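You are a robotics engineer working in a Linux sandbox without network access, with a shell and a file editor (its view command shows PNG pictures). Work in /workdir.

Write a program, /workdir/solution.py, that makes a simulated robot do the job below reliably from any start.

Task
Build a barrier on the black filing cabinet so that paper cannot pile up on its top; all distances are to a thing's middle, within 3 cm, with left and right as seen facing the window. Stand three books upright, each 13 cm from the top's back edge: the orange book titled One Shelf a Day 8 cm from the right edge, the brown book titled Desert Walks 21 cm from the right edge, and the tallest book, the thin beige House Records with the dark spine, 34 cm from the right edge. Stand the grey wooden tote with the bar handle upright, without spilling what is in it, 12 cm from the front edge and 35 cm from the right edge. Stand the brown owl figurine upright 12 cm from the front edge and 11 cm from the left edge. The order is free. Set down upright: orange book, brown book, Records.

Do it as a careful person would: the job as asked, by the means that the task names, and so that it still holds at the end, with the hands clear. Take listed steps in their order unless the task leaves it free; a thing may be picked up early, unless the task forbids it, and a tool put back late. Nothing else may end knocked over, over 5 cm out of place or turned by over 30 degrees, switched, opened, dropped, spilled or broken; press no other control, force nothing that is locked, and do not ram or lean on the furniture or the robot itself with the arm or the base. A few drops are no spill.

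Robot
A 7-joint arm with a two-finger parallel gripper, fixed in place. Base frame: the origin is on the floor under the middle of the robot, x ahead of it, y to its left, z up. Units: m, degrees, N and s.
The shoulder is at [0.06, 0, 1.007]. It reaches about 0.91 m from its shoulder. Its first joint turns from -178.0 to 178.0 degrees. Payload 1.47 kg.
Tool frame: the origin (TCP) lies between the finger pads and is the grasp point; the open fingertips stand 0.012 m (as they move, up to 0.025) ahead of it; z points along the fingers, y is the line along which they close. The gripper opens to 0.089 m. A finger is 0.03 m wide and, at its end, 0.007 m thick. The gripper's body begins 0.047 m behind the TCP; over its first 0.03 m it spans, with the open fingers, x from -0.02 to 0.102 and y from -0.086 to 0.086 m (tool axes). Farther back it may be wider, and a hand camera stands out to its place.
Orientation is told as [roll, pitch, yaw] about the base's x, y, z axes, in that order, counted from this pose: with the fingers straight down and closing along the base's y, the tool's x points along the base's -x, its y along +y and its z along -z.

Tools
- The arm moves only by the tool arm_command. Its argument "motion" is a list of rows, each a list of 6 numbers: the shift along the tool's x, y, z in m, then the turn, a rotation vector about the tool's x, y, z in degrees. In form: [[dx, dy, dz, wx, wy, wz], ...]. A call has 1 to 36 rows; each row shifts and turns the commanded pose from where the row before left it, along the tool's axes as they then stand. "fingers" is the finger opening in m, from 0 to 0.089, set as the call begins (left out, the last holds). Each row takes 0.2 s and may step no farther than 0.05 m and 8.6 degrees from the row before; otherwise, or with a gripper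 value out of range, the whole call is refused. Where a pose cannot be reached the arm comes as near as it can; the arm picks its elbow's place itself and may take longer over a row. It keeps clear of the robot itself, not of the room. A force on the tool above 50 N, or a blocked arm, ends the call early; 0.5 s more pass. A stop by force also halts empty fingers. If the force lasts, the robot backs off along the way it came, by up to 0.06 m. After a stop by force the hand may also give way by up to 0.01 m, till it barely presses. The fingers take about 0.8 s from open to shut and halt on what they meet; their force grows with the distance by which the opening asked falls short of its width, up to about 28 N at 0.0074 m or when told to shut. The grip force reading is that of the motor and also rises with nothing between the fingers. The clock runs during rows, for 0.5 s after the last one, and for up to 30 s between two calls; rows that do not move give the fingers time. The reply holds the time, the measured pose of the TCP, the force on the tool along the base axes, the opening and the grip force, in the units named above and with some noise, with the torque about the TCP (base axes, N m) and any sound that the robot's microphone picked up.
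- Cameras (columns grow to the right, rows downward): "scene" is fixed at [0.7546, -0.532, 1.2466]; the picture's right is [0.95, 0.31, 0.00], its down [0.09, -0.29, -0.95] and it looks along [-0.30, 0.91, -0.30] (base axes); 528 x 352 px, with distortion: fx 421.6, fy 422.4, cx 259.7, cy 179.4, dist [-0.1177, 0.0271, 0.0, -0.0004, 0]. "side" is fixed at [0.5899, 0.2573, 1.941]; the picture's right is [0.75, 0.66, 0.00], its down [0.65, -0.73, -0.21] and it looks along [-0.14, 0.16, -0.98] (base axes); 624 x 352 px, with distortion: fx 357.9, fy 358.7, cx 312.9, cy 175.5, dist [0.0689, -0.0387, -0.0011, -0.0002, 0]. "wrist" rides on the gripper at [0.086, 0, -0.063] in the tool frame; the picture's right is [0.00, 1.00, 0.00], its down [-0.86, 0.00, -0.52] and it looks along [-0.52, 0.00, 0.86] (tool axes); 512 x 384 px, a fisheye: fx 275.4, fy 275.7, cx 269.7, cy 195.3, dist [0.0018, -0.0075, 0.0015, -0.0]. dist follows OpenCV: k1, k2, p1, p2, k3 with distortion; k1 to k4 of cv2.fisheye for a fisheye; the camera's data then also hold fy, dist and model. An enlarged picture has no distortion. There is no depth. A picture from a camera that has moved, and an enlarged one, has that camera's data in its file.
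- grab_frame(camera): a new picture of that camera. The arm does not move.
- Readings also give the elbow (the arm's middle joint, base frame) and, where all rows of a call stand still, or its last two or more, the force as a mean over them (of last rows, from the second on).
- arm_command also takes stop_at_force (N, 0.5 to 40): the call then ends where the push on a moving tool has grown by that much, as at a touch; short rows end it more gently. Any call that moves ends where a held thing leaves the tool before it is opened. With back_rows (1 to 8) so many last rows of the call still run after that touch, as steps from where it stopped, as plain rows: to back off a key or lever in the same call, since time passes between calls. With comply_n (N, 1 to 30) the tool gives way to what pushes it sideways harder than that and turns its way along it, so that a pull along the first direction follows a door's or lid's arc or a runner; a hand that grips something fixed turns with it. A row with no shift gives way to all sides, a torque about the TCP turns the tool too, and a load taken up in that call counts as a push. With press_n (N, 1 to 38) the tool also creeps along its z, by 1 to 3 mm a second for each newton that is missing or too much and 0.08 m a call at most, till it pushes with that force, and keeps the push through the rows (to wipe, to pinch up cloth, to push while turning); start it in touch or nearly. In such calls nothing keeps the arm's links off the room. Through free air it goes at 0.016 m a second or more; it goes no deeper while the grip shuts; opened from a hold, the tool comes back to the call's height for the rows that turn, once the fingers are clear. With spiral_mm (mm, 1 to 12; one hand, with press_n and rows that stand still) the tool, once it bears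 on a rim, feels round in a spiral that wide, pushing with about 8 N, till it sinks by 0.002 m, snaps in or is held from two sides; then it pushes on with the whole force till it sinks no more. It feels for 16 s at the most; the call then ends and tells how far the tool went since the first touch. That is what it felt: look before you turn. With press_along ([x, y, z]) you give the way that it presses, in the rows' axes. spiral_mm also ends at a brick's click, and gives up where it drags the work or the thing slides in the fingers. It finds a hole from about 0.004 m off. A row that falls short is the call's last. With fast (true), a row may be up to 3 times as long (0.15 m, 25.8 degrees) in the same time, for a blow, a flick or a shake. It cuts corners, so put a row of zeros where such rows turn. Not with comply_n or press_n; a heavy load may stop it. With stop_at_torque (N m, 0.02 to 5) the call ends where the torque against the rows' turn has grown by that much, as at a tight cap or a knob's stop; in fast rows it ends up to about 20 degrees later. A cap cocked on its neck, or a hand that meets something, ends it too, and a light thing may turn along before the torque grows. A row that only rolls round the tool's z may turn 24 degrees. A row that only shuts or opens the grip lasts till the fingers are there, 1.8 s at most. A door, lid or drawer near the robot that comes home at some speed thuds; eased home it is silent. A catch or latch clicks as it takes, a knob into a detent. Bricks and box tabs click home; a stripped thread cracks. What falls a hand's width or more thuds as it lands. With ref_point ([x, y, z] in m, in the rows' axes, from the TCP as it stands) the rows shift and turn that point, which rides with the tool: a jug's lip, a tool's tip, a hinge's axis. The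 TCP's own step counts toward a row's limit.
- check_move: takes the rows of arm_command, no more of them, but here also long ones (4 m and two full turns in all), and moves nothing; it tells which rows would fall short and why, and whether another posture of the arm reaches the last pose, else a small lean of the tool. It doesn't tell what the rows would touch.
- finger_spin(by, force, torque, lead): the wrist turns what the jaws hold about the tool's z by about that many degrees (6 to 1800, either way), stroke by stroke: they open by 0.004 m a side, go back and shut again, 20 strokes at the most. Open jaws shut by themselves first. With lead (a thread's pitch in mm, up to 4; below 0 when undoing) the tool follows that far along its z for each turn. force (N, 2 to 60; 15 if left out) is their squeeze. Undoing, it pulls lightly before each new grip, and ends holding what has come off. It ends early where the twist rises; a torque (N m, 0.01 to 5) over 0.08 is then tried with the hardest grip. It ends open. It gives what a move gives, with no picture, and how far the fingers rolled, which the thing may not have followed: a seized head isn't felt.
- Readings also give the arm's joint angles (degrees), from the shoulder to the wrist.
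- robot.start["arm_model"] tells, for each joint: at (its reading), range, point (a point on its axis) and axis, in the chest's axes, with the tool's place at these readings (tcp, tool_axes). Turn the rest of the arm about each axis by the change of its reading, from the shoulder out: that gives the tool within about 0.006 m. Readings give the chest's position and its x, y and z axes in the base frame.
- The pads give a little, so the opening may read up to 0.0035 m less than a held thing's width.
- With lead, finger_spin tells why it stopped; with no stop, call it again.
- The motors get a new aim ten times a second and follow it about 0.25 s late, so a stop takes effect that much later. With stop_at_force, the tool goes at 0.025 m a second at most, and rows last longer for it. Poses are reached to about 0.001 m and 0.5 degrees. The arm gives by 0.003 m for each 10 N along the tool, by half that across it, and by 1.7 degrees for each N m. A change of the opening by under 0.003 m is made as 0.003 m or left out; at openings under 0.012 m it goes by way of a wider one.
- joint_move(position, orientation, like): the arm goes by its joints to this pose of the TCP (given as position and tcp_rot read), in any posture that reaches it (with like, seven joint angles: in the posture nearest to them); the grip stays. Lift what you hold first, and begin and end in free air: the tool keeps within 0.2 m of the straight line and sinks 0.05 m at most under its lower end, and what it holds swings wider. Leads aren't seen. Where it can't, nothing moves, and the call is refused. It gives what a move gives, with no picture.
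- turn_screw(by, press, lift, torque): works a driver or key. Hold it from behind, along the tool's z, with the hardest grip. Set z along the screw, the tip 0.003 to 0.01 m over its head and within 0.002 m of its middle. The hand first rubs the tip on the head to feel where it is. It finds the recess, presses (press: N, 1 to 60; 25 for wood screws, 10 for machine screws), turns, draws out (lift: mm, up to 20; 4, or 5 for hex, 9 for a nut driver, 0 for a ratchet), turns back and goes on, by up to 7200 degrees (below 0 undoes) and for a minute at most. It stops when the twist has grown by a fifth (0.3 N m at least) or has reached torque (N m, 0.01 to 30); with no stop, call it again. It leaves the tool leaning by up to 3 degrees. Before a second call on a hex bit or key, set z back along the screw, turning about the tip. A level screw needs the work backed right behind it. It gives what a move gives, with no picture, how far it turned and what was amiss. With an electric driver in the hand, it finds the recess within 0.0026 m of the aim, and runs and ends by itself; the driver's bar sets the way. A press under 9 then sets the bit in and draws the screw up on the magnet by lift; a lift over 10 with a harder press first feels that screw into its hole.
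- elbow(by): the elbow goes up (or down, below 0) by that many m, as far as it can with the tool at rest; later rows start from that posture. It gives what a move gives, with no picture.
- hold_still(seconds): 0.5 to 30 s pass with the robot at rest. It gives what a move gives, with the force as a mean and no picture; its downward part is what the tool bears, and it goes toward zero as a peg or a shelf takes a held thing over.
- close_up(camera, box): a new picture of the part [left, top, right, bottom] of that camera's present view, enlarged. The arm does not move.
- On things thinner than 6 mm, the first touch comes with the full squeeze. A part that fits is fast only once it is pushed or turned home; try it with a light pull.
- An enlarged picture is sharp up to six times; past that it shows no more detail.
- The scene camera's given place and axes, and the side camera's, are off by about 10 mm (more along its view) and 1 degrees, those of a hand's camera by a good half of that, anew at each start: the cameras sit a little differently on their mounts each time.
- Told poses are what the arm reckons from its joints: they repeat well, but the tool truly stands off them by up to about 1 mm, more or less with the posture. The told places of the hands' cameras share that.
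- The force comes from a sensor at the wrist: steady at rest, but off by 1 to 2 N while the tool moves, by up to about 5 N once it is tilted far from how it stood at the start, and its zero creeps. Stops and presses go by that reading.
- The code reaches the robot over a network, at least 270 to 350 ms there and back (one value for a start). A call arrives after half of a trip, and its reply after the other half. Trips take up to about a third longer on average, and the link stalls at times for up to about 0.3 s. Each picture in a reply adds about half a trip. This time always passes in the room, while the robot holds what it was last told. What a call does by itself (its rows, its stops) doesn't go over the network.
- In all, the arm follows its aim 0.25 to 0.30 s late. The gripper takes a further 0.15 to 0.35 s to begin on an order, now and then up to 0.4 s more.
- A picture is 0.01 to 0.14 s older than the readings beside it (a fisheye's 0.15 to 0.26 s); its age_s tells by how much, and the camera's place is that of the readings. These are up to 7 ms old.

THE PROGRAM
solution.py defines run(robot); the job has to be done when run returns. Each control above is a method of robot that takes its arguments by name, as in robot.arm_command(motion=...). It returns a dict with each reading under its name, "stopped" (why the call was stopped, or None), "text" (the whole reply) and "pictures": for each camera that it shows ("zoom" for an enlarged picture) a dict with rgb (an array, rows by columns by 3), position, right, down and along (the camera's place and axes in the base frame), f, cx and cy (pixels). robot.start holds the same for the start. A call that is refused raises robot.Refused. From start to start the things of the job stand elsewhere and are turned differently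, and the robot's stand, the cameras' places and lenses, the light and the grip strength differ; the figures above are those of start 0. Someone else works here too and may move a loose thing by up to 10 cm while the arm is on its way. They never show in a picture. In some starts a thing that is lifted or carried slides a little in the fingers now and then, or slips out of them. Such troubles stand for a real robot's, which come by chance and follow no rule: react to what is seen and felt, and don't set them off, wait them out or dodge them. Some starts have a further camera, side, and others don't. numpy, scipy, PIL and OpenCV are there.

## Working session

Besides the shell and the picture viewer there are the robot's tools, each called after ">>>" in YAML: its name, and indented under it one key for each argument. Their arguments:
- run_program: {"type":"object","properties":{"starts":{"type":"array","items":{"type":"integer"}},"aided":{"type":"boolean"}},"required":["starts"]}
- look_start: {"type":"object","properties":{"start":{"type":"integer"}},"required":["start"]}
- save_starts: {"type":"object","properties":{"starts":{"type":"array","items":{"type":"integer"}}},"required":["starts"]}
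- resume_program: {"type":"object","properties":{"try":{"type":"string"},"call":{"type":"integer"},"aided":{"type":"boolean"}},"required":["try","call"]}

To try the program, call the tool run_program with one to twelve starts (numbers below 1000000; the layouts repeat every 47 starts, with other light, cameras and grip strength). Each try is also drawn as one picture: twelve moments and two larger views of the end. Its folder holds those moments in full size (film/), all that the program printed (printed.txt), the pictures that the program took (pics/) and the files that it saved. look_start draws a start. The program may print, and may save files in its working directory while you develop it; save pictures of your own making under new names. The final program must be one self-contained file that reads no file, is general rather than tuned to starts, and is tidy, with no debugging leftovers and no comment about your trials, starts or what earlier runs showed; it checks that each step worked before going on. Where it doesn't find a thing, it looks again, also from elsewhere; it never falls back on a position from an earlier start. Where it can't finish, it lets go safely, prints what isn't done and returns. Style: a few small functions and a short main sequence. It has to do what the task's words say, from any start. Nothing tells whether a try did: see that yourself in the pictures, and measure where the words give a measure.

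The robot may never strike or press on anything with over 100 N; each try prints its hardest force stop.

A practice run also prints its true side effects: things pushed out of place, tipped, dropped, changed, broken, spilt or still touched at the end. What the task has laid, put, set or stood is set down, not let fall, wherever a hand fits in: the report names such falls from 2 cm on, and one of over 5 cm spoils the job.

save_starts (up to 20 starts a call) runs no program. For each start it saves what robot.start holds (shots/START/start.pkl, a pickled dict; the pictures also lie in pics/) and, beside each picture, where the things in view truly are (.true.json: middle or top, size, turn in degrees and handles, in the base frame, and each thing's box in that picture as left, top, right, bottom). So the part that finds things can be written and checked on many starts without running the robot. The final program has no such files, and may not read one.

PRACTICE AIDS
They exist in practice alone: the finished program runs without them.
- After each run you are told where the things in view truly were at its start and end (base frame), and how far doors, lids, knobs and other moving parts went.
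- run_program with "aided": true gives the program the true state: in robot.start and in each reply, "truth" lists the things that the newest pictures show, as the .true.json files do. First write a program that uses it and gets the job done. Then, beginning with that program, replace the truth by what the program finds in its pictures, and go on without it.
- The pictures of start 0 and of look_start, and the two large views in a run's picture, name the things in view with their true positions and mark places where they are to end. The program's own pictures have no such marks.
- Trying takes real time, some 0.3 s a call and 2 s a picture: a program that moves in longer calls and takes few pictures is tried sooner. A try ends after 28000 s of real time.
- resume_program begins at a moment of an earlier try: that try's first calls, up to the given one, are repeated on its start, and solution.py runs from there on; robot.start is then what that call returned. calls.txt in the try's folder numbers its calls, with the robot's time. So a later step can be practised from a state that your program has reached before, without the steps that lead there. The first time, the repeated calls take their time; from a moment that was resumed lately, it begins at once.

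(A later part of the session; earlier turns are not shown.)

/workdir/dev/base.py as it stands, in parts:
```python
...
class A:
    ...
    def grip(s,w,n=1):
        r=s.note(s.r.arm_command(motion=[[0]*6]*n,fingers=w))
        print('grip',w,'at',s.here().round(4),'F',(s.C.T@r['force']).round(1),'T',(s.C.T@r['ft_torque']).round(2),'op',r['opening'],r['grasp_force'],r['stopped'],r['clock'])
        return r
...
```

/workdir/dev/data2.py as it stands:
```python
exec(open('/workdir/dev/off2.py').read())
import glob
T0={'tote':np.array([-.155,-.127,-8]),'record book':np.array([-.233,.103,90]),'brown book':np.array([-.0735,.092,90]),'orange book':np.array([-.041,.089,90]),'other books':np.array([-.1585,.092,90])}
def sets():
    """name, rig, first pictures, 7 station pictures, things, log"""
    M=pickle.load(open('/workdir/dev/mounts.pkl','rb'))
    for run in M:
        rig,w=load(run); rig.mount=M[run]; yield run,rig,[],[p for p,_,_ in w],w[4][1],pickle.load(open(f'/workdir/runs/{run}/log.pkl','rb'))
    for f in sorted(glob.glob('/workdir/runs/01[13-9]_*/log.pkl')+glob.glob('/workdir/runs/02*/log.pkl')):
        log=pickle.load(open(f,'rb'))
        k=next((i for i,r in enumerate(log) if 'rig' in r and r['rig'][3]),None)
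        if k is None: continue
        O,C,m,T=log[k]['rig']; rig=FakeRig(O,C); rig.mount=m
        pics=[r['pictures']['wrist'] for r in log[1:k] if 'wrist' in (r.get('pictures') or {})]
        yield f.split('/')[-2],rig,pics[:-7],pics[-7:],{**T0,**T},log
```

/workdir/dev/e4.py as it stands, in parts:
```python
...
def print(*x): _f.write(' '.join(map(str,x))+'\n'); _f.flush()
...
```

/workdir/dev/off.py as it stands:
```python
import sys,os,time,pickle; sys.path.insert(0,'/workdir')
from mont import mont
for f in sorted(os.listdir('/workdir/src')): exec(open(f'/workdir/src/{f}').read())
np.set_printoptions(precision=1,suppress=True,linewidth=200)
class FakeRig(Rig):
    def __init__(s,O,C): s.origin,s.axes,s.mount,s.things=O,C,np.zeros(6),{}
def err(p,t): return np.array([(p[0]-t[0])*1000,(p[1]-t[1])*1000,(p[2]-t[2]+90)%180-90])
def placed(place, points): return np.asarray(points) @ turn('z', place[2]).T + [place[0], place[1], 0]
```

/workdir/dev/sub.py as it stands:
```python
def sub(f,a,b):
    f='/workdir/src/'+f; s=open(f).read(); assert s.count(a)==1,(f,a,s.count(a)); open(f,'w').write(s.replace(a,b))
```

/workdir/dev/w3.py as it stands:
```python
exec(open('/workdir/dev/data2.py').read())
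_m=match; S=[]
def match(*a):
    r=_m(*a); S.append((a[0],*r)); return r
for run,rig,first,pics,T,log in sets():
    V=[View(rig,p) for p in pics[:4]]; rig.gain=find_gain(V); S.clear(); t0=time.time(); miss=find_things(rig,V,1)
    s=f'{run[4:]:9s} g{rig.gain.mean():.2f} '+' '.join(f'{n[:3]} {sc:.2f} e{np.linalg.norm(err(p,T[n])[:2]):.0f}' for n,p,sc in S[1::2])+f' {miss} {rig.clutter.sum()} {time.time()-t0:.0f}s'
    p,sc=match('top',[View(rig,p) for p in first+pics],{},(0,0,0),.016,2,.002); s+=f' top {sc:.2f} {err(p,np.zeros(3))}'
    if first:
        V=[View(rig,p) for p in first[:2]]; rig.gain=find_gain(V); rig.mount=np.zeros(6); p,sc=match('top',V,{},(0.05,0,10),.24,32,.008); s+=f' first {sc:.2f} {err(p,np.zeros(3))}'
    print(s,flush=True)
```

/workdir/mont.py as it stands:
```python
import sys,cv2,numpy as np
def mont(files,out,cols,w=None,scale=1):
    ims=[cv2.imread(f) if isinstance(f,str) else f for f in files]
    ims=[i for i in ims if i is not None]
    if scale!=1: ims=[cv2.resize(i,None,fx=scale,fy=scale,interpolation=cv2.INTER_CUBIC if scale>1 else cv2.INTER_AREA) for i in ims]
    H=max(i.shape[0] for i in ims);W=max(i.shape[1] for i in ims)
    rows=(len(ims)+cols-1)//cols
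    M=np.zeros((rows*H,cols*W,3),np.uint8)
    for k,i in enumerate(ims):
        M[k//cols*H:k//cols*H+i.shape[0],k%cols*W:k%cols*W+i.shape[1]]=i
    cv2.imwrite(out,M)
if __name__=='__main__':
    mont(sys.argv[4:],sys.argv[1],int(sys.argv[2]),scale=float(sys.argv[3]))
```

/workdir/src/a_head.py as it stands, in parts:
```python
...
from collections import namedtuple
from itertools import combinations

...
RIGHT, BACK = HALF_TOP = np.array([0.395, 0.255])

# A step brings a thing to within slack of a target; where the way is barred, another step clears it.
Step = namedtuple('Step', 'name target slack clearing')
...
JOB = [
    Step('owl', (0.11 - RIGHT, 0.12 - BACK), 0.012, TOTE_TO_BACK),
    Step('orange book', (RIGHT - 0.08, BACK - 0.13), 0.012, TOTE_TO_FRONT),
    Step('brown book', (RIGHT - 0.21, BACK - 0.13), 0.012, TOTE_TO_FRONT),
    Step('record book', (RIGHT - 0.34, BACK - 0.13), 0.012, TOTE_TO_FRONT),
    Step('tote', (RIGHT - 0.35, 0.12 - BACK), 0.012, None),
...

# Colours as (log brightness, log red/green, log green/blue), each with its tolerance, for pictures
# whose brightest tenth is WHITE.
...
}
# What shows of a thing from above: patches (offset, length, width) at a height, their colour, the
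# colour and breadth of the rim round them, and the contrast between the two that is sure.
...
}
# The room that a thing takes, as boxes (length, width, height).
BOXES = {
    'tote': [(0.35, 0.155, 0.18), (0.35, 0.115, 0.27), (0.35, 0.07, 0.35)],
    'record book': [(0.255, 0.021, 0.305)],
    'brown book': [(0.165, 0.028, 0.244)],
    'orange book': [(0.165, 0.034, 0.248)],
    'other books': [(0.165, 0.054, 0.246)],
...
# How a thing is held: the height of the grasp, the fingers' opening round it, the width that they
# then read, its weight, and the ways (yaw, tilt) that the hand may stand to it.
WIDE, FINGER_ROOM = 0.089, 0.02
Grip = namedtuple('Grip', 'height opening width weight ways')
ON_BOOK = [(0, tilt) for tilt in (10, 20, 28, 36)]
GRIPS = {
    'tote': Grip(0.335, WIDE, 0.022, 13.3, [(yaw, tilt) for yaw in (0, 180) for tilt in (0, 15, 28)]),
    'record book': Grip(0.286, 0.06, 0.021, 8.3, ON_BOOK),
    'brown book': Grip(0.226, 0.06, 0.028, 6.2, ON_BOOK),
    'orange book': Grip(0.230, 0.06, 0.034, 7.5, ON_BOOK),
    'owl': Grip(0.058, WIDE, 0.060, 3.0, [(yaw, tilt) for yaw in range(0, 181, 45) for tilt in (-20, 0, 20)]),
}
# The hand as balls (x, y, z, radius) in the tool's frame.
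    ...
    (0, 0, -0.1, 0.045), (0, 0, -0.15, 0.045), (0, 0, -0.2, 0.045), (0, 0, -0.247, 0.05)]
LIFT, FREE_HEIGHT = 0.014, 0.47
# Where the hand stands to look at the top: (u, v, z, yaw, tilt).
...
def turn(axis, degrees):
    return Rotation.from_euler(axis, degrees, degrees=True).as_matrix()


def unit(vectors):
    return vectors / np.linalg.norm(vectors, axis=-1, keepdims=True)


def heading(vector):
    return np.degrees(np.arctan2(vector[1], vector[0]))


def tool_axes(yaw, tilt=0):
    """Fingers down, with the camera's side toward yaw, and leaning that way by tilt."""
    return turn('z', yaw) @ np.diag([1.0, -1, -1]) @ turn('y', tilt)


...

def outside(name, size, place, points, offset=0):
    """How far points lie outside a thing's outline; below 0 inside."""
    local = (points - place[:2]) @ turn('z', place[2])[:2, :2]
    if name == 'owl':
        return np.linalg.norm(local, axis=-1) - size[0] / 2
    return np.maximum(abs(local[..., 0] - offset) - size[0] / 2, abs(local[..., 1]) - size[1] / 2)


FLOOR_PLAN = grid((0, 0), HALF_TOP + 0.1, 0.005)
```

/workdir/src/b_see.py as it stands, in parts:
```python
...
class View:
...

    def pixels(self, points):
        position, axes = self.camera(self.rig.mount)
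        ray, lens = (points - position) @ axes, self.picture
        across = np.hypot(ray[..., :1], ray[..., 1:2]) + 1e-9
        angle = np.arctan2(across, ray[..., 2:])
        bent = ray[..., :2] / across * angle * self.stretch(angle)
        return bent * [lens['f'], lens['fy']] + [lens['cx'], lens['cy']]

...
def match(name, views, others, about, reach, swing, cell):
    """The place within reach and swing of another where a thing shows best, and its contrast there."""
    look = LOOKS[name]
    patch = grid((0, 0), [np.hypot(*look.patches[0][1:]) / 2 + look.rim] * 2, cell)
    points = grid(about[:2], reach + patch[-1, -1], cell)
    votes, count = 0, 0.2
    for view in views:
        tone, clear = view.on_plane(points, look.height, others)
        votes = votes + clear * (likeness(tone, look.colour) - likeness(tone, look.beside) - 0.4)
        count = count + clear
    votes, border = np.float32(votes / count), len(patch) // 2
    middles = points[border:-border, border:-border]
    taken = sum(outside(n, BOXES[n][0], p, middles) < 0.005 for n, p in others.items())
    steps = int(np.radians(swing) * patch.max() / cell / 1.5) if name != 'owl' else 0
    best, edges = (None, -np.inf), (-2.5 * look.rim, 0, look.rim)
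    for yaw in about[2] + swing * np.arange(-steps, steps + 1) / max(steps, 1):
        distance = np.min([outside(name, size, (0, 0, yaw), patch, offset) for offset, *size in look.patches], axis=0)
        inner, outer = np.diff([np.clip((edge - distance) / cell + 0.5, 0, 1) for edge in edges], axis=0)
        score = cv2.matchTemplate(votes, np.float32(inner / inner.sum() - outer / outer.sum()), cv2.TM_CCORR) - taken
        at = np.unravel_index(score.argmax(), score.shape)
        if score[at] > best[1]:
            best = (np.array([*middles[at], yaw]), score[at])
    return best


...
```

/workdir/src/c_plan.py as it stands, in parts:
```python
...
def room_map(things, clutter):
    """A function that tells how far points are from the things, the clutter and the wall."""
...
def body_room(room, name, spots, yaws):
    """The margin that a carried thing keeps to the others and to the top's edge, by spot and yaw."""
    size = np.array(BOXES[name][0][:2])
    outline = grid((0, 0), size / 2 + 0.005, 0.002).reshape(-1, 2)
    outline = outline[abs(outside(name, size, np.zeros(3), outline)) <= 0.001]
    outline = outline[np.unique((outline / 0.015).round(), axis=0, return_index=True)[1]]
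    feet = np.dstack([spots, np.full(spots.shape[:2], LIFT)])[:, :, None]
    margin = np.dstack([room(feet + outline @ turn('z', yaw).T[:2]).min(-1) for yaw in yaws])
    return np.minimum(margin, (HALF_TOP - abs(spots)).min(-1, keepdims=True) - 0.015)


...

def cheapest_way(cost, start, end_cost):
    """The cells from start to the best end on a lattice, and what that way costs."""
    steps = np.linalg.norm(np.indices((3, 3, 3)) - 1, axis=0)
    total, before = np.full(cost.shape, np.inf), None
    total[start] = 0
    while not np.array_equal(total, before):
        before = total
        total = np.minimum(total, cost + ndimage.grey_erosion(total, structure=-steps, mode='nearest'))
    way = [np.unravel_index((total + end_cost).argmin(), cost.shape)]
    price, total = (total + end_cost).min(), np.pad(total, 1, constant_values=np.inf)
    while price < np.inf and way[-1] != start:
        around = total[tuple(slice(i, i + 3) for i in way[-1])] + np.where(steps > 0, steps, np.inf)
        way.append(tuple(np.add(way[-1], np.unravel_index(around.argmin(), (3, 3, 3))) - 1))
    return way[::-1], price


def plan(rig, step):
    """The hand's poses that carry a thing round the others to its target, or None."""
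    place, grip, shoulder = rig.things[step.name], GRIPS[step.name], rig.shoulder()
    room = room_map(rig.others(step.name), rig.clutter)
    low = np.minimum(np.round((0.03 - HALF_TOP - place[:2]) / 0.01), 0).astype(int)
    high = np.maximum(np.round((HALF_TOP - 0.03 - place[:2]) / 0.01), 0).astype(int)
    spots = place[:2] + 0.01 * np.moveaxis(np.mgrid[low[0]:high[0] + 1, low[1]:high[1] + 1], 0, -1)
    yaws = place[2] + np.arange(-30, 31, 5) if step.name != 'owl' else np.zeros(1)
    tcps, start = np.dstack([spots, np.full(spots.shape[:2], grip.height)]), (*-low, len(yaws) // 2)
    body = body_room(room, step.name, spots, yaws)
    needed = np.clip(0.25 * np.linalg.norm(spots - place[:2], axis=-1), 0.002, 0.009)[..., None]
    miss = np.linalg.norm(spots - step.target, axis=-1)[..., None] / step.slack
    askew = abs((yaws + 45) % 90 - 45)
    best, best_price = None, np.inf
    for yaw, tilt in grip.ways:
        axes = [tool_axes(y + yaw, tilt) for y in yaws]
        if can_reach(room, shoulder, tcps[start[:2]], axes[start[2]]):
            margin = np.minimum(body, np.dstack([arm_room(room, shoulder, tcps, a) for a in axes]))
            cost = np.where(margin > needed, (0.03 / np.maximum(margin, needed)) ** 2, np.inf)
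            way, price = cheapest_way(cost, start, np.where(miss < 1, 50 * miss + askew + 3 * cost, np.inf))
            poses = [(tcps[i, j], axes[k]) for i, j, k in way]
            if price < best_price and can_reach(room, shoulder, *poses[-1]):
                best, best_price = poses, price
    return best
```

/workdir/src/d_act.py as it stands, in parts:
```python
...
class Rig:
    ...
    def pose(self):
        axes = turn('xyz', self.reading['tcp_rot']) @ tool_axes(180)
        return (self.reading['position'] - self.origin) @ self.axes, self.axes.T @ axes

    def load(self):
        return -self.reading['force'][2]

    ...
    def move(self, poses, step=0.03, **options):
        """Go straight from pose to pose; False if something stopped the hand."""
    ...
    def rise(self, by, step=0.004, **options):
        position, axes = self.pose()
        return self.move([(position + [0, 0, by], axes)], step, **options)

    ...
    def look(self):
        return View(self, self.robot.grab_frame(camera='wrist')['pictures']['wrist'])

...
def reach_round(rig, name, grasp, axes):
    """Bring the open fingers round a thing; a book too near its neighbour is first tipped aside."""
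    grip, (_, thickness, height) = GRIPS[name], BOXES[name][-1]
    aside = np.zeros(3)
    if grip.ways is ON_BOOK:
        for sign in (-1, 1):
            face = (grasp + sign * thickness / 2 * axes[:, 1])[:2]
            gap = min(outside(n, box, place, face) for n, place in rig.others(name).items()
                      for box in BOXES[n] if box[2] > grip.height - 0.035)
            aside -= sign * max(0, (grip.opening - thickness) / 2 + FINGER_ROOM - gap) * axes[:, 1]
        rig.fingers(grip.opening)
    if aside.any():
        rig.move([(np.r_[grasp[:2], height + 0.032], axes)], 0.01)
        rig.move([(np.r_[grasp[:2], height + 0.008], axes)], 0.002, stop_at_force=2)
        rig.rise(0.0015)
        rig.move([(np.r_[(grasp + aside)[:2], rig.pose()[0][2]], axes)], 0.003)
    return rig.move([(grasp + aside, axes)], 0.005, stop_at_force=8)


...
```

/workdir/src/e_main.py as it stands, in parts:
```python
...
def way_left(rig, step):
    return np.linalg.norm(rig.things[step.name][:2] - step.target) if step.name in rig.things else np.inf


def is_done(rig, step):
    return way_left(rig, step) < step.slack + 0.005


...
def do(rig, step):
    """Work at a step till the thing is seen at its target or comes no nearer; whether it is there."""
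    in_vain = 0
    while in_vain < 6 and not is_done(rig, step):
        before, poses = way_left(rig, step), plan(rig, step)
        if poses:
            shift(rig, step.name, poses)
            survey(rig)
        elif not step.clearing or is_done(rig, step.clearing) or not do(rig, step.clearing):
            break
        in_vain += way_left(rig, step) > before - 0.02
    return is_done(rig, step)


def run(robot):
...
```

```bash
cd /workdir && python3 - <<'EOF'
exec(open('dev/sub.py').read())
s=open('src/a_head.py').read()
a=s.index("# What shows of a thing"); b=s.index("# The room that a thing takes")
s=s[:a]+'''# What shows of a thing from above: a patch (length, width) at a height, its colour, the colour and
# breadth of the rim round it, and the contrast between the two that is sure.
Look = namedtuple('Look', 'size height colour beside rim sure')
LOOKS = {
    'top': Look(2 * HALF_TOP, 0, 'black', None, 0.008, 0.08),
    'tote': Look((0.316, 0.02), 0.343, 'wood', None, 0.008, 0.38),
    'record book': Look((0.255, 0.021), 0.305, 'spine', 'beige', 0.008, 0.45),
    'brown book': Look((0.16, 0.022), 0.241, 'pages', 'brown', 0.006, 0.68),
    'orange book': Look((0.16, 0.028), 0.245, 'pages', 'orange', 0.006, 0.62),
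    'other books': Look((0.16, 0.05), 0.243, 'pages', None, 0.008, 0.45),
    'owl': Look((0.052, 0.052), 0.08, 'owl', None, 0.012, 0.3),
}
'''+s[b:]
open('src/a_head.py','w').write(s)
sub('a_head.py',"points, offset=0):","points):")
sub('a_head.py',"np.maximum(abs(local[..., 0] - offset) - size[0] / 2, abs(local[..., 1]) - size[1] / 2)","(abs(local) - np.divide(size[:2], 2)).max(-1)")
sub('b_see.py',"np.hypot(*look.patches[0][1:])","np.hypot(*look.size)")
sub('b_see.py',"np.min([outside(name, size, (0, 0, yaw), patch, offset) for offset, *size in look.patches], axis=0)","outside(name, look.size, (0, 0, yaw), patch)")
sub('d_act.py','''    if aside.any():
        rig.move([(np.r_[grasp[:2], height + 0.032], axes)], 0.01)
        rig.move([(np.r_[grasp[:2], height + 0.008], axes)], 0.002, stop_at_force=2)
        rig.rise(0.0015)
        rig.move([(np.r_[(grasp + aside)[:2], rig.pose()[0][2]], axes)], 0.003)
    return rig.move([(grasp + aside, axes)], 0.005, stop_at_force=8)
''','''    if not aside.any():
        return rig.move([(grasp, axes)], 0.005, stop_at_force=8)
    rig.move([(np.r_[grasp[:2], height + 0.032], axes)], 0.01)
    rig.move([(np.r_[grasp[:2], height + 0.008], axes)], 0.002, stop_at_force=2)
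    for further in (0, 0.004, 0.008):
        goal = grasp + aside + further * unit(aside)
        rig.rise(0.0015)
        rig.move([(np.r_[goal[:2], rig.pose()[0][2]], axes)], 0.003)
        if rig.move([(goal, axes)], 0.005, stop_at_force=8):
            return True
    return False
''')
EOF
python3 dev/w3.py 2>&1 | cut -c1-150; awk '/^PLAN tote/{n++} n>=2 && n<=3' runs/015_start645/out.txt | grep -v "joi\|^SEEN" | cut -c1-125 | sed 's/stopped in row.*/STOP/'
```

```text
start1    g1.09 tot 0.65 e2 rec 0.82 e3 bro 0.92 e1 ora 0.89 e2 oth 0.63 e2 owl 0.43 e5 [] 872 3s top 0.21 [0. 2. 0.]
start3    g1.02 tot 0.63 e2 rec 0.75 e1 bro 0.91 e3 ora 0.92 e2 oth 0.65 e3 owl 0.40 e2 [] 923 2s top 0.20 [-4. -2.  0.]
start7    g0.98 tot 0.64 e3 rec 0.73 e2 bro 0.91 e0 ora 0.94 e0 oth 0.63 e1 owl 0.59 e3 [] 890 3s top 0.25 [-4.  2.  0.]
start11   g0.96 tot 0.63 e2 rec 0.81 e2 bro 0.90 e1 ora 0.87 e1 oth 0.62 e1 owl 0.45 e0 [] 925 2s top 0.21 [-2.  0.  0.]
start19   g0.99 tot 0.66 e1 rec 0.80 e3 bro 0.98 e0 ora 0.93 e0 oth 0.63 e1 owl 0.48 e2 [] 859 2s top 0.22 [-2.  0.  0.]
start23   g0.93 tot 0.67 e2 rec 0.79 e1 bro 0.98 e3 ora 0.97 e2 oth 0.66 e3 owl 0.42 e1 [] 922 2s top 0.22 [-6. -2.  0.]
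start25   g0.94 tot 0.64 e5 rec 0.79 e5 bro 0.92 e3 ora 0.89 e2 oth 0.64 e2 owl 0.48 e5 [] 894 2s top 0.22 [-4.  4.  0.]
start28   g0.92 tot 0.66 e2 rec 0.74 e2 bro 0.91 e2 ora 0.87 e1 oth 0.62 e1 owl 0.57 e3 [] 907 2s top 0.23 [-6.  0.  0.]
start33   g0.92 tot 0.61 e3 rec 0.73 e3 bro 0.92 e1 ora 0.92 e2 oth 0.61 e1 owl 0.31 e5 [] 930 2s top 0.23 [-2.  0.  0.]
start36   g1.03 tot 0.68 e3 rec 0.83 e3 bro 0.92 e1 ora 0.89 e1 oth 0.64 e2 owl 0.47 e1 [] 844 2s top 0.20 [-2.  0.  0.]
start11   g0.93 tot 0.62 e0 rec 0.79 e0 bro 0.92 e0 ora 0.94 e0 oth 0.63 e0 owl 0.49 e1 [] 950 3s top 0.21 [0. 0. 0.] first 0.18 [-6.   0.  -0.2]
start7    g0.95 tot 0.61 e2 rec 0.80 e0 bro 0.87 e0 ora 0.92 e0 oth 0.64 e1 owl 0.54 e1 [] 945 3s top 0.25 [0. 0. 0.] first 0.22 [-6.   0.  -0.2]
start102  g0.96 tot 0.65 e1 rec 0.78 e1 bro 0.86 e0 ora 0.89 e1 oth 0.63 e0 owl 0.49 e0 [] 924 2s top 0.22 [0. 0. 0.] first 0.13 [ 2.   0.  -0.2]
start120  g1.00 tot 0.63 e1 rec 0.79 e1 bro 0.84 e1 ora 0.89 e0 oth 0.62 e0 owl 0.40 e3 [] 961 2s top 0.18 [2.  0.  0.4] first 0.12 [10.   8.  -0.2]
start133  g1.42 tot 0.62 e5 rec 0.72 e0 bro 0.89 e3 ora 0.91 e2 oth 0.63 e3 owl 0.47 e0 [] 852 2s top 0.18 [-2.   0.  -0.4] first 0.12 [10.   8.  -0.2
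start156  g1.07 tot 0.63 e3 rec 0.76 e1 bro 0.89 e1 ora 0.92 e0 oth 0.64 e0 owl 0.52 e0 [] 910 2s top 0.24 [0. 0. 0.] first 0.22 [ 2.   8.  -0.2]
start54   g0.92 tot 0.61 e1 rec 0.72 e1 bro 0.78 e1 ora 0.87 e0 oth 0.60 e1 owl 0.52 e0 [] 927 2s top 0.26 [0. 0. 0.] first 0.19 [ 2.  -8.  -0.2]
start133  g1.36 tot 0.61 e2 rec 0.72 e0 bro 0.87 e0 ora 0.89 e1 oth 0.63 e0 owl 0.49 e0 [] 875 2s top 0.16 [0. 0. 0.] first 0.12 [10.   8.  -0.2]
start601  g0.99 tot 0.60 e1 rec 0.73 e0 bro 0.83 e0 ora 0.87 e1 oth 0.59 e0 owl 0.45 e1 [] 883 3s top 0.21 [0. 0. 0.] first 0.17 [ 2.   8.  -0.2]
start612  g1.00 tot 0.60 e1 rec 0.71 e1 bro 0.69 e1 ora 0.79 e1 oth 0.54 e0 owl 0.45 e1 [] 947 3s top 0.22 [0. 0. 0.] first 0.16 [ 2.   0.  -0.2]
start623  g1.02 tot 0.64 e1 rec 0.78 e1 bro 0.95 e0 ora 0.96 e0 oth 0.66 e0 owl 0.41 e2 [] 882 2s top 0.22 [0. 0. 0.] first 0.20 [-6.   0.  -0.2]
start634  g0.91 tot 0.61 e1 rec 0.71 e2 bro 0.87 e0 ora 0.88 e1 oth 0.62 e0 owl 0.48 e1 [] 918 2s top 0.24 [0. 2. 0.] first 0.17 [ 2.  -8.  -0.2]
start645  g0.94 tot 0.62 e1 rec 0.74 e2 bro 0.86 e0 ora 0.89 e1 oth 0.61 e1 owl 0.49 e0 [] 911 2s top 0.24 [0. 0. 0.] first 0.19 [ 2.   0.  -0.2]
start656  g0.99 tot 0.63 e1 rec 0.77 e1 bro 0.88 e0 ora 0.91 e0 oth 0.64 e0 owl 0.49 e1 [] 938 2s top 0.24 [0. 0. 0.] first 0.15 [ 2.   0.  -0.2]
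start667  g0.93 tot 0.63 e1 rec 0.79 e1 bro 0.81 e1 ora 0.87 e0 oth 0.60 e0 owl 0.53 e1 [] 899 2s top 0.22 [0. 0. 0.] first 0.18 [-14.   -8.   -0.2]
PLAN tote [ 0.21  -0.165] (20, array([ 0.21 , -0.164,  0.335]), 'yaw', 3, -2, 'tilt', 28) 1.9s
72 arm 7  [167  24 415] F [-0.3  0.6  0.1] T [-0.06 -0.06 -0.05] 0.0888 0.1  187.7 w474  
LASTLOOK tote True 0.25 0.26 [-18.  -2.   0.]
74 arm 19 {'stop': 8} [212  26 335] F [ 0.1 -0.3  0.3] T [0.04 0.01 0.02] 0.0888 0.1  193.1 w485  
75 arm 1 {'fing': 0} [211  25 335] F [-0.3 -1.6  0. ] T [ 0.04 -0.05 -0.04] 0.022 25.5  195.3 w490  
76 arm 4  [210  26 348] F [ -0.1  -0.3 -11.9] T [0.06 0.13 0.02] 0.022 25.7  197.0 w495  
77 arm 12 {'stop': 4} [210   7 349] F [  0.4  -0.4 -12.4] T [-0.    0.17  0.06] 0.022 25.9  199.0 w502 STOP
78 arm 7 {'stop': 6.65} [211   7 348] F [  0.4  -0.4 -11.1] T [ 0.07  0.2  -0.01] 0.022 25.8  200.6 w508 STOP
79 arm 1  [210   7 348] F [ 2.   0.6 -8. ] T [0.01 0.25 0.02] 0.022 25.5  201.7 w511  
80 arm 1  [211   7 345] F [ 1.8 -0.1 -7.1] T [0.03 0.38 0.03] 0.022 26.1  202.7 w515  
81 arm 1  [211   7 345] F [ 2.1  1.1 -5.7] T [-0.04  0.32 -0.02] 0.022 26.0  203.7 w519  
82 arm 1  [212   7 344] F [ 3.3  1.4 -3.9] T [-0.05  0.29 -0.02] 0.022 26.1  204.7 w523  
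83 arm 1  [212   7 342] F [ 2.8  0.2 -5.1] T [-0.02  0.45 -0.01] 0.022 25.7  205.8 w527  
84 arm 1  [211   7 339] F [ 3.2  1.6 -4.7] T [-0.04  0.34 -0.01] 0.022 26.1  206.8 w531  
85 arm 1  [212   7 338] F [ 4.   0.3 -2.8] T [-0.08  0.28  0.02] 0.022 25.6  207.9 w535  
86 arm 1 {'fing': 0.089} [211   7 339] F [-0.1 -0.  -0.2] T [ 0.01 -0.06  0.  ] 0.0888 0.0  210.9 w542  
87 arm 7  [168   5 413] F [-0.1 -0.1 -0.7] T [ 0.03 -0.08 -0.01] 0.0888 0.1  213.2 w545  
88 arm 6 {'fing': 0.089} [ 123 -147  470] F [-0.1 -0.1 -0.6] T [ 0.02 -0.09 -0.01] 0.0888 0.0  215.4 w548  
PLAN tote [ 0.21  -0.165] (18, array([ 0.208, -0.16 ,  0.335]), 'yaw', 2, 2, 'tilt', 28) 2.7s
98 arm 6  [176   9 415] F [-0.   0.1 -0.2] T [-0.02 -0.05 -0.02] 0.0888 0.0  236.8 w581  
LASTLOOK tote True 0.26 0.26 [56. -2.  1.]
100 arm 19 {'stop': 8} [217  11 334] F [-0.3 -0.1 -0.4] T [ 0.01 -0.08  0.02] 0.0888 0.0  242.2 w586  
101 arm 1 {'fing': 0} [217  10 335] F [-0.9 -3.3  0.6] T [-0.03 -0.04  0.08] 0.022 25.9  244.2 w588  
102 arm 4  [218  10 349] F [  0.3   0.  -14.1] T [ 0.   -0.03  0.  ] 0.022 25.6  246.7 w591  
103 arm 12 {'stop': 4} [217 -42 350] F [ -0.2  -0.2 -12.2] T [0.07 0.2  0.08] 0.022 26.3  250.0 w596 STOP
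104 arm 8 {'stop': 6.65} [217 -43 348] F [ -0.1  -0.3 -12.5] T [0.11 0.2  0.06] 0.022 25.6  251.7 w599 STOP
105 arm 1  [218 -42 348] F [  1.   -0.8 -10. ] T [0.05 0.18 0.07] 0.022 26.0  252.7 w601  
106 arm 1  [217 -42 346] F [ 0.9 -0.7 -8.8] T [-0.    0.35  0.  ] 0.022 26.0  253.8 w603  
107 arm 1  [218 -42 346] F [ 2.1  0.9 -5.6] T [-0.02  0.33  0.01] 0.022 25.8  254.8 w605  
108 arm 1  [219 -42 345] F [ 3.7  1.  -3.8] T [-0.02  0.33  0.01] 0.022 25.3  255.8 w607  
109 arm 1 {'fing': 0.089} [218 -42 343] F [-0.1 -0.3  0.1] T [ 0.04 -0.04  0.03] 0.0888 0.0  259.3 w611  
110 arm 6  [175 -43 418] F [-0.3 -0.  -0.9] T [ 0.01 -0.13  0.  ] 0.0888 0.0  261.3 w613  
111 arm 5 {'fing': 0.089} [ 139 -152  469] F [-0.3  0.3 -0.8] T [-0.03 -0.11 -0.04] 0.0888 0.1  263.1 w615  
```

```bash
cd /workdir && cat dev/tp.py; cat dev/base.py | head -30; python3 - <<'EOF'
import pickle,json,glob
s=pickle.load(open('shots/3/start.pkl','rb')); print(s.keys()); print(open('shots/3/pics/000_scene.true.json').read()[:900])
EOF
```

```text
exec(open('/workdir/dev/off.py').read()); exec(open('/workdir/src/c_plan.py').read())
import json,glob,pickle
def layout(s):
    th=[t for f in glob.glob(f'/workdir/shots/{s}/pics/*.true.json') for t in json.load(open(f))['things']]
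    top=[t for t in th if t['name'].startswith('filing cabinet top')][0]; O=np.array(top['top']);C=turn('z',top['yaw'])
    owl=[t for t in th if t['name']=='owl figurine']
    if not owl: return None
    return (np.array([.06,0,1.007])-O)@C,((np.array(owl[0]['centre'])-O)@C)[:2]
def base(owl):
    return {'tote':np.array([-.155,-.127,-8]),'orange':np.array([-.041,.089,90]),'brown':np.array([-.0735,.092,90]),'records':np.array([-.233,.103,90]),'other books':np.array([-.1585,.092,90]),'owl':np.array([*owl,0.])}
clutter=(PLAN[...,0]<-.249)&(PLAN[...,1]<.232)&((PLAN[...,1]+.002)/.234>(-.249-PLAN[...,0])/.144)
def sim(S,things,draw=None):
    out=[]
    def bring(n,t,slack=.012):
        t0=time.time()
        if np.linalg.norm(things[n][:2]-t)<slack: return True
        r=plan(S,things,clutter,n,np.array(t),slack)
        if r[0] is None: out.append(f'{n}:none'); return False
        if draw is not None: draw.append(pic(things,n,r[0]))
        things[n]=np.array([*r[0][-1][0][:2],r[4]]); out.append(f'{n[:3]}{r[2]}c{r[1]:.0f}m{r[3]*1000:.0f}>{things[n][0]*100:.0f},{things[n][1]*100:.0f},{r[4]:.0f}'.replace(' ','')); return True
    if not bring('owl',GOALS['owl']):
        if not bring('tote',(.2,.02),.06):
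            bring('owl',(.335,-.205),.03); bring('tote',(.2,.02),.06)
        bring('owl',GOALS['owl'])
    bring('tote',(.21,-.165),.04)
    for n in ('orange','brown','records','tote'): bring(n,GOALS[n])
    return out
def pic(things,name,poses):
    im=np.full((300,420,3),255,np.uint8); px=lambda p:(np.asarray(p)[...,:2]*[500,-500]+[210,150]).round().astype(np.int32)
    cv2.rectangle(im,px(-HALF_TOP),px(HALF_TOP),(0,0,0))
    for p in PLAN[clutter]: cv2.circle(im,px(p),1,(200,200,200),-1)
    def box(n,p,c):
        l,w,_=BOXES[n][0]; cv2.polylines(im,[px(placed(p,[(-l/2,-w/2,0),(l/2,-w/2,0),(l/2,w/2,0),(-l/2,w/2,0)]))],True,c)
    y0=np.degrees(np.arctan2(*poses[0][1][1::-1,1]))
    for t,a in poses[::3]+poses[-1:]: box(name,[t[0],t[1],things[name][2]+np.degrees(np.arctan2(*a[1::-1,1]))-y0],(255,190,120))
    for n,p in things.items(): box(n,p,(0,0,200))
    cv2.polylines(im,[px([t for t,a in poses])],False,(0,128,0))
    return im
if __name__=='__main__':
    ims=[]
    for s in sys.argv[1:]:
        L=layout(s)
        if L is None: continue
        d=[]; print(s,(L[0][:2]*100).round(),(L[1]*100).round(),*sim(L[0],base(L[1]),d),flush=True)
        ims+=d
    mont(ims[:16],'/workdir/v/o.png',4)
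import pickle, time
import numpy as np, cv2
from scipy.spatial.transform import Rotation as Rot
R0=np.diag([-1.,1,-1])
def pose(r): return np.array(r['position'],float), Rot.from_euler('xyz',r['tcp_rot'],degrees=True).as_matrix()@R0
def rz(a): return Rot.from_euler('z',a,degrees=True).as_matrix()
def rx(a): return Rot.from_euler('x',a,degrees=True).as_matrix()
def ry(a): return Rot.from_euler('y',a,degrees=True).as_matrix()
class A:
    def __init__(s,robot):
        s.r=robot; s.last=robot.start; s.p,s.R=pose(robot.start); s.log=[]
        s.truth={}
        s.note(robot.start)
    def note(s,r):
        if 'position' in r:
            s.last=r; s.p,s.R=pose(r)
        for t in r.get('truth',[]) or []:
            s.truth[(t['name'],tuple(t.get('size',[])))]=t
        s.log.append(r)
        return r
    def frame(s):
        t=[t for k,t in s.truth.items() if k[0]=='filing cabinet top'][0]
        s.O=np.array(t['top']); s.C=rz(t['yaw'])
    def thing(s,name,th=None):
        t=[t for k,t in s.truth.items() if k[0]==name and (th is None or k[1][0]==th)][0]
        return s.C.T@(np.array(t['centre'])-s.O), t['yaw']+45, t['tilt']
    def here(s): return s.C.T@(s.p-s.O)
    def rows(s,p,R,step=.04,turn=7):
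        d=p-s.p; w=Rot.from_matrix(s.R.T@R).as_rotvec()
        n=int(max(1,np.ceil(np.linalg.norm(d)/step),np.ceil(np.degrees(np.linalg.norm(w))/turn)))
dict_keys(['stopped', 'text', 'clock', 'position', 'tcp_rot', 'force', 'ft_torque', 'opening', 'grasp_force', 'joint angles', 'elbow', 'chest position', 'chest axes', 'pictures', 'arm_model'])
{"time_s": 0.0, "things": [{"name": "hardback book", "centre": [0.412, 0.478, 0.904], "size": [0.034, 0.165, 0.248], "yaw": -45.0, "tilt": 0, "foot_top_z": [0.78, 1.028], "box": [276, 120, 338, 208]}, {"name": "filing cabinet top", "top": [0.378, 0.386, 0.78], "size": [0.76, 0.48], "yaw": -45.0}, {"name": "hardback book", "centre": [0.392, 0.503, 0.902], "size": [0.028, 0.165, 0.244], "yaw": -45.0, "tilt": 0, "foot_top_z": [0.78, 1.024], "box": [281, 120, 339, 204]}, {"name": "record book", "centre": [0.286, 0.623, 0.932], "size": [0.021, 0.255, 0.305], "yaw": -45.0, "tilt": 0, "foot_top_z": [0.78, 1.085], "box": [276, 89, 359, 183]}, {"name": "wooden tote", "centre": [0.179, 0.405, 0.955], "size": [0.35, 0.155, 0.35], "yaw": -53.0, "tilt": 0, "foot_top_z": [0.78, 1.13], "handles": [[0.179, 0.405, 1.115]], "box": [195, 71, 277, 210]}, {"name": "owl figurine", "centre": [0.552, 0.065, 0.8
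```

```bash
cd /workdir && cat > dev/tp.py <<'EOF'
exec(open('/workdir/dev/off.py').read())
import json,glob
def layout(s):
    th=[t for f in glob.glob(f'/workdir/shots/{s}/pics/*.true.json') for t in json.load(open(f))['things']]
    top=[t for t in th if t['name'].startswith('filing cabinet top')][0]; O=np.array(top['top']);C=turn('z',top['yaw'])
    owl=[t for t in th if t['name']=='owl figurine']
    return ((np.array([.06,0,1.007])-O)@C,((np.array(owl[0]['centre'])-O)@C)[:2]) if owl else None
def layouts():
    L={}
    for s in os.listdir('/workdir/shots'):
        if s.isdigit() and int(s)%47 not in L and layout(s): L[int(s)%47]=layout(s)
    return dict(sorted(L.items()))
CL=(FLOOR_PLAN[...,0]<-.249)&(FLOOR_PLAN[...,1]<.232)&((FLOOR_PLAN[...,1]+.002)/.234>(-.249-FLOOR_PLAN[...,0])/.144)
class SimRig(FakeRig):
    def __init__(s,S,owl,rng,slip,mover):
        s.S,s.rng,s.slip,s.clutter,s.out,s.mover=S,rng,slip,CL,[],mover
        s.true={'tote':np.array([-.155,-.127,-8]),'orange book':np.array([-.041,.089,90]),'brown book':np.array([-.0735,.092,90]),'record book':np.array([-.233,.103,90]),'other books':np.array([-.1585,.092,90]),'owl':np.array([*owl,45.])}
        s.bias=np.r_[rng.normal(0,.003,2),0]; survey(s)
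    def shoulder(s): return s.S
def survey(rig): rig.things={n:p+rig.bias+rig.rng.normal(0,[.0008,.0008,.4]) for n,p in rig.true.items()}
def free(rig,name,p):
    room=room_map({n:q for n,q in rig.true.items() if n!=name},rig.clutter)
    size=np.array(BOXES[name][0][:2]); corners=placed(p,np.c_[np.array([[1,1],[1,-1],[-1,1],[-1,-1]])*size/2,np.zeros(4)])[:,:2]
    return body_room(room,name,p[None,None,:2],[p[2]]).min()>.004 and (abs(corners)<HALF_TOP).all()
def shift(rig,name,poses):
    rng=rig.rng; k=len(poses)-1; mark=''
    if rig.mover and rng.random()<rig.mover:
        who=name if rng.random()<.7 else rng.choice(list(GRIPS))
        for _ in range(30):
            a=rng.uniform(0,7); p=rig.true[who]+np.r_[rng.uniform(.03,.1)*np.array([np.cos(a),np.sin(a)]),rng.uniform(-15,15)]
            if free(rig,who,p):
                rig.true[who]=p; rig.mover=0; rig.out.append(f'MOVED {who[:3]}{(p*[100,100,1]).round().astype(int)}'); return
    if rng.random()<rig.slip: k=rng.integers(0,len(poses)); mark='s'
    d=heading(poses[k][1][:,1])-heading(poses[0][1][:,1]); d=(d+180)%360-180
    p=rig.true[name]+np.r_[(poses[k][0]-poses[0][0])[:2],d]
    for _ in range(10):
        q=p+np.r_[turn('z',p[2])[:2,:2]@rng.normal(0,[.008 if name=='tote' else .003,.001]),rng.normal(0,.7)]
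        room=room_map({n:x for n,x in rig.true.items() if n!=name},rig.clutter)
        if body_room(room,name,q[None,None,:2],[q[2]]).min()>0: p=q; break
    rig.true[name]=p; rig.out.append(f'{name[:3]}{mark}{(p*[100,100,1]).round().astype(int)}'.replace('  ',' '))
_plan=plan
def plan(rig,step):
    r=_plan(rig,step)
    if not r: rig.out.append('-'+step.name[:3])
    return r
def get_bearings(rig): pass
def sim(k,seed,slip,mover):
    global Rig
    rig=SimRig(*L[k],np.random.default_rng([k,seed]),slip,mover); rig.Refused=KeyError; Rig=lambda robot:rig
    import io,contextlib
    with contextlib.redirect_stdout(io.StringIO()): run(rig)
    ok=all(is_done(rig,s) for s in JOB)
    print(k,seed,'ok' if ok else 'FAIL',(L[k][0][:2]*100).round(),(L[k][1]*100).round(),*rig.out,flush=True); return rig
L=layouts()
if __name__=='__main__':
    seeds,slip,mover=eval(sys.argv[1]),float(sys.argv[2]),float(sys.argv[3])
    for seed in seeds:
        for k in L: sim(k,seed,slip,mover)
EOF
export OMP_NUM_THREADS=1 OPENBLAS_NUM_THREADS=1
timeout 1500 python3 dev/tp.py [0,1] .4 0 > v/tpA.txt 2>&1 &
timeout 1500 python3 dev/tp.py [2,3] .3 .25 > v/tpB.txt 2>&1 &
sleep 240; cat v/tpA.txt v/tpB.txt | cut -c1-330 | head -12
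```

```text
0 0 ok [ -0. -55.] [ 20. -14.] -owl tots[-16 -13 -7] tots[-12 -15  9] tot[21 2 -1] owl[-29 -14 45] -ora tots[ 21 -16 -1] ora[31 12 86] bros[12 9 90] bro[19 13 90] recs[-21 -9 89] rec[ 6 12 89] tots[ 11 -15 -1] tot[ 3 -14 -2]
1 0 ok [  5. -50.] [ 28. -20.] -owl tot[19 1 3] owls[ 9 -20 45] owls[-23 -17 44] owls[-28 -15 44] -ora tots[21 -5 -2] tot[ 22 -17 -2] oras[30 11 89] ora[32 13 89] bro[18 13 89] rec[ 6 12 90] tots[ 19 -17 -3] tots[ 4 -14  1]
2 0 ok [ -0. -55.] [ 20. -22.] -owl tots[ 8 -10 21] tot[19 2 1] owls[ -5 -18 46] owls[-24 -16 47] owls[-24 -15 47] owl[-28 -13 47] -ora tot[ 21 -17  1] ora[31 12 79] bros[19 12 90] rec[ 6 13 89] tots[ 13 -15  1] tots[ 9 -16  0] tots[ 7 -16  0] tot[ 5 -14  0]
3 0 ok [  5. -50.] [ 35. -10.] -owl tots[-12 -15  7] tot[19 2 3] owl[-29 -12 43] -ora tot[ 21 -16 -3] oras[31 13 89] bro[18 13 91] rec[ 5 13 90] tot[ 4 -13  3]
4 0 ok [  5. -55.] [ 29. -12.] -owl tot[20 2 2] owls[-27 -15 45] owl[-28 -13 44] -ora tots[20 -1 1] tot[ 22 -17  2] oras[ 2 11 84] ora[32 12 89] bro[19 12 91] rec[ 6 12 91] tot[ 7 -13  2] tot[ 5 -14  2]
5 0 ok [  5. -55.] [ 19. -20.] -owl tot[21 2 2] owls[ 17 -18 45] owl[-28 -13 45] -ora tot[ 21 -16  2] oras[ 7 9 80] oras[14 9 81] ora[32 13 91] bros[-2 9 90] bros[19 13 89] rec[ 6 14 90] tot[ 5 -13  1]
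6 0 ok [ -0. -55.] [ 25. -11.] -owl -tot owls[ 29 -17 44] owl[ 33 -21 44] tot[18 1 2] owl[-29 -14 44] -ora tot[ 20 -17 -2] ora[31 12 85] bro[18 12 90] rec[ 6 12 90] tot[ 4 -14 -3]
0 2 ok [ -0. -55.] [ 20. -14.] -owl MOVED tot[-17 -16  -6] tot[18 2 -1] owl[-29 -13 46] -ora tots[ 21 -14 -2] oras[19 10 77] ora[32 13 77] bro[19 12 92] rec[ 6 12 90] tot[ 6 -13 -1]
1 2 ok [  5. -50.] [ 28. -20.] -owl tot[20 2 2] owls[-11 -17 45] MOVED ora[-1  7 94] owl[-28 -14 45] -ora tots[22 0 3] tot[ 22 -17  3] ora[32 12 89] bro[19 12 90] rec[ 6 12 89] tot[ 6 -14 -1]
2 2 ok [ -0. -55.] [ 20. -22.] -owl tot[18 1 2] MOVED tot[20 -3  9] owls[-15 -17 47] owls[-18 -17 48] owl[-29 -15 47] -ora tot[ 20 -16  0] ora[31 12 86] bro[19 11 90] rec[ 6 12 90] tot[ 3 -14  0]
3 2 ok [  5. -50.] [ 35. -10.] -owl tot[20 2 8] owls[ 35 -10 45] owls[-17 -14 45] owl[-29 -13 46] -ora tot[ 22 -16 -2] ora[31 13 91] bro[18 13 89] rec[ 6 13 90] tot[ 5 -13 -3]
4 2 FAIL [  5. -55.] [ 29. -12.] -owl tots[10 -5 21] tot[20 2 1] MOVED owl[ 35 -10  39] -owl -ora tot[ 21 -16 -29] ora[32 12 89] bro[20 12 90] rec[ 6 12 90] tot[ 6 -13  1] -owl -tot owl[ 35 -21 39] -tot
```

```bash
cd /workdir && sleep 570; wc -l v/tpA.txt v/tpB.txt
```

```text
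  24 v/tpA.txt
  25 v/tpB.txt
  49 total
```

```bash
cd /workdir && sleep 575; wc -l v/tpA.txt v/tpB.txt; grep -h FAIL v/tpA.txt | cut -c1-400; echo; grep -h FAIL v/tpB.txt | cut -c1-400; grep -c MOVED v/tpB.txt
```

```text
   38 v/tpA.txt
   41 v/tpB.txt
   79 total
7 0 FAIL [ -0. -55.] [ 11. -18.] -owl tots[16 -2 22] -owl -ora -tot -bro -tot -rec -tot -tot -owl -ora -tot -bro -tot -rec -tot -tot
15 0 FAIL [  5. -55.] [ 14. -14.] -owl -tot owl[ 33 -21 45] tots[18 -4 22] -owl -ora tot[ 22 -15 51] ora[32 14 92] bro[19 14 91] rec[ 6 13 90] tot[ 5 -14 20] -owl -tot
24 0 FAIL [ 10. -55.] [ 12. -13.] -owl -tot owl[ 33 -21 46] tots[19 -2 21] -owl -ora tots[ 19 -15 51] ora[31 13 90] bros[-7 9 90] bro[19 12 90] rec[ 5 12 89] tots[ 15 -14 36] tot[ 5 -13  6] -owl -tot

4 2 FAIL [  5. -55.] [ 29. -12.] -owl tots[10 -5 21] tot[20 2 1] MOVED owl[ 35 -10  39] -owl -ora tot[ 21 -16 -29] ora[32 12 89] bro[20 12 90] rec[ 6 12 90] tot[ 6 -13  1] -owl -tot owl[ 35 -21 39] -tot
6 2 FAIL [ -0. -55.] [ 25. -11.] -owl tots[19 1 16] -owl -ora -tot -bro -tot -rec -tot tot[ 4 -13 45] -owl tot[20 2 16] -owl -ora -tot -bro -tot -rec -tot tot[ 5 -12 45]
7 2 FAIL [ -0. -55.] [ 11. -18.] -owl MOVED tot[-11 -12   6] tots[16 0 32] -owl -ora -tot -bro -tot -rec -tot -tot -owl -ora -tot -bro -tot -rec -tot -tot
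13 2 FAIL [ -0. -55.] [36. -4.] -owl tot[ 18 -4 -38] -owl -ora tots[ 18 -5 -43] tots[ 19 -13 -33] ora[31 12 85] bro[17 13 90] rec[ 5 13 79] tot[ 2 -14 -3] tots[ 3 -14 -3] -owl -tot owl[ 33 -20 44] -tot
33 2 FAIL [  5. -60.] [33. -4.] -owl -tot owl[ 34 -20 44] tot[23 2 6] MOVED owl[ 33 -11  35] -owl -ora tot[ 20 -19 -25] ora[32 12 71] bros[19 12 90] recs[-21 -10 89] rec[ 5 12 90] tot[ 5 -13  1] -owl -tot owl[ 35 -21 34] -tot
37 2 FAIL [ 10. -55.] [22. -3.] -owl -tot MOVED owl[27  2 58] owls[27 -7 59] owl[ 34 -21 59] tots[18 -4 22] -owl -ora tot[ 21 -15 51] ora[32 13 90] bro[20 12 90] rec[ 7 12 90] tot[ 5 -14 21] -owl -tot
35
```

```bash
cd /workdir && pkill -f tp.py; python3 - <<'EOF'
exec(open('dev/sub.py').read())
s=open('src/a_head.py').read()
a=s.index("# A step brings"); b=s.index("# Colours as")
s=s[:a]+'''# A step brings a thing to within slack of a target, turned from it by swing at most. Where the way
# is barred, its clearing steps park other things.
Step = namedtuple('Step', 'name target slack swing clearing')
TOTE_TO_LEFT = Step('tote', (-0.1, -0.135, 0), 0.04, 10, [])
OWL_ASIDE = Step('owl', (RIGHT - 0.06, 0.05 - BACK, 0), 0.02, 90, [TOTE_TO_LEFT])
TOTE_TO_BACK = Step('tote', (0.2, 0.02, 0), 0.025, 6, [OWL_ASIDE])
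TOTE_TO_FRONT = Step('tote', (0.21, 0.09 - BACK, 0), 0.02, 6, [])
JOB = [
    Step('owl', (0.11 - RIGHT, 0.12 - BACK, 0), 0.012, 90, [TOTE_TO_BACK, OWL_ASIDE]),
    Step('orange book', (RIGHT - 0.08, BACK - 0.13, 90), 0.012, 30, [TOTE_TO_FRONT]),
    Step('brown book', (RIGHT - 0.21, BACK - 0.13, 90), 0.012, 30, [TOTE_TO_FRONT]),
    Step('record book', (RIGHT - 0.34, BACK - 0.13, 90), 0.012, 30, [TOTE_TO_FRONT]),
    Step('tote', (RIGHT - 0.35, 0.12 - BACK, 0), 0.012, 30, []),
]

'''+s[b:]
open('src/a_head.py','w').write(s)
sub('a_head.py','''def tool_axes(''','''def askew(yaw, step):
    return (yaw - step.target[2] + 90) % 180 - 90


def tool_axes(''')
sub('a_head.py','''# then read, its weight, and the ways (yaw, tilt) that the hand may stand to it.''','''# then read, its weight, how high it is carried, and the ways (yaw, tilt) that the hand may stand to it.''')
sub('a_head.py',"'height opening width weight ways'","'height opening width weight lift ways'")
sub('a_head.py','''    'tote': Grip(0.335, WIDE, 0.022, 13.3, [(yaw, tilt) for yaw in (0, 180) for tilt in (0, 15, 28)]),
    'record book': Grip(0.286, 0.06, 0.021, 8.3, ON_BOOK),
    'brown book': Grip(0.226, 0.06, 0.028, 6.2, ON_BOOK),
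    'orange book': Grip(0.230, 0.06, 0.034, 7.5, ON_BOOK),
    'owl': Grip(0.058, WIDE, 0.060, 3.0, [(yaw, tilt) for yaw in range(0, 181, 45) for tilt in (-20, 0, 20)]),
''','''    'tote': Grip(0.335, WIDE, 0.022, 13.3, 0.019, list(product((0, 180), (0, 15, 28)))),
    'record book': Grip(0.286, 0.06, 0.021, 8.3, 0.014, ON_BOOK),
    'brown book': Grip(0.226, 0.06, 0.028, 6.2, 0.014, ON_BOOK),
    'orange book': Grip(0.230, 0.06, 0.034, 7.5, 0.014, ON_BOOK),
    'owl': Grip(0.058, WIDE, 0.060, 3.0, 0.014, list(product(range(0, 181, 45), (-20, 0, 20)))),
''')
sub('a_head.py',"import combinations","import combinations, product")
sub('a_head.py',"LIFT, FREE_HEIGHT = 0.014, 0.47","FREE_HEIGHT = 0.47")
sub('c_plan.py',"np.full(spots.shape[:2], LIFT)","np.full(spots.shape[:2], GRIPS[name].lift)")
s=open('src/d_act.py').read().replace('LIFT','grip.lift'); open('src/d_act.py','w').write(s)
sub('c_plan.py','''    low = np.minimum(np.round((0.03 - HALF_TOP - place[:2]) / 0.01), 0).astype(int)
    high = np.maximum(np.round((HALF_TOP - 0.03 - place[:2]) / 0.01), 0).astype(int)
    spots = place[:2] + 0.01 * np.moveaxis(np.mgrid[low[0]:high[0] + 1, low[1]:high[1] + 1], 0, -1)
    yaws = place[2] + np.arange(-30, 31, 5) if step.name != 'owl' else np.zeros(1)
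    tcps, start = np.dstack([spots, np.full(spots.shape[:2], grip.height)]), (*-low, len(yaws) // 2)
''','''    spots, yaws, start = lattice(place, step)
    tcps = np.dstack([spots, np.full(spots.shape[:2], grip.height)])
''')
sub('c_plan.py','''    miss = np.linalg.norm(spots - step.target, axis=-1)[..., None] / step.slack
    askew = abs((yaws + 45) % 90 - 45)
''','''    miss, turned = np.linalg.norm(spots - step.target[:2], axis=-1)[..., None] / step.slack, abs(askew(yaws, step))
    end_cost = np.where((miss < 1) & (turned < step.swing), 50 * miss + turned, np.inf)
''')
sub('c_plan.py',"np.where(miss < 1, 50 * miss + askew + 3 * cost, np.inf))","end_cost + 3 * cost)")
sub('c_plan.py','''def cheapest_way(''','''def lattice(place, step):
    """The spots and yaws that a thing may pass on its way, and the index of its place among them."""
    cell, span, off = (0.01, 0.01, 5), np.r_[HALF_TOP - 0.03, 30], np.r_[place[:2], askew(place[2], step)]
    low = np.minimum(np.round((-span - off) / cell), 0).astype(int)
    high = np.maximum(np.round((span - off) / cell), 0).astype(int)
    u, v, yaws = (at + size * np.arange(first, last + 1) for at, size, first, last in zip(place, cell, low, high))
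    spots = np.dstack(np.meshgrid(u, v, indexing='ij'))
    return (spots, np.zeros(1), (*-low[:2], 0)) if step.name == 'owl' else (spots, yaws, tuple(-low))


def cheapest_way(''')
sub('e_main.py',"rig.things[step.name][:2] - step.target)","rig.things[step.name][:2] - step.target[:2])")
sub('e_main.py',"    return way_left(rig, step) < step.slack + 0.005","    return way_left(rig, step) < step.slack + 0.005 and abs(askew(rig.things[step.name][2], step)) < step.swing + 3")
sub('e_main.py',"elif not step.clearing or is_done(rig, step.clearing) or not do(rig, step.clearing):","elif not any(do(rig, other) for other in step.clearing if not is_done(rig, other)):")
EOF
export OMP_NUM_THREADS=1 OPENBLAS_NUM_THREADS=1
timeout 2500 python3 dev/tp.py [0,1] .4 0 > v/tpA.txt 2>&1 &
timeout 2500 python3 dev/tp.py [2,3] .3 .25 > v/tpB.txt 2>&1 &
sleep 570; wc -l v/tpA.txt v/tpB.txt; grep -hv " ok " v/tpA.txt | cut -c1-400; echo; grep -hv " ok " v/tpB.txt | cut -c1-400
```

```text
  18 v/tpA.txt
  19 v/tpB.txt
  37 total
```

```bash
cd /workdir && sleep 575; wc -l v/tpA.txt v/tpB.txt
```

```text
   35 v/tpA.txt
   37 v/tpB.txt
   72 total
```

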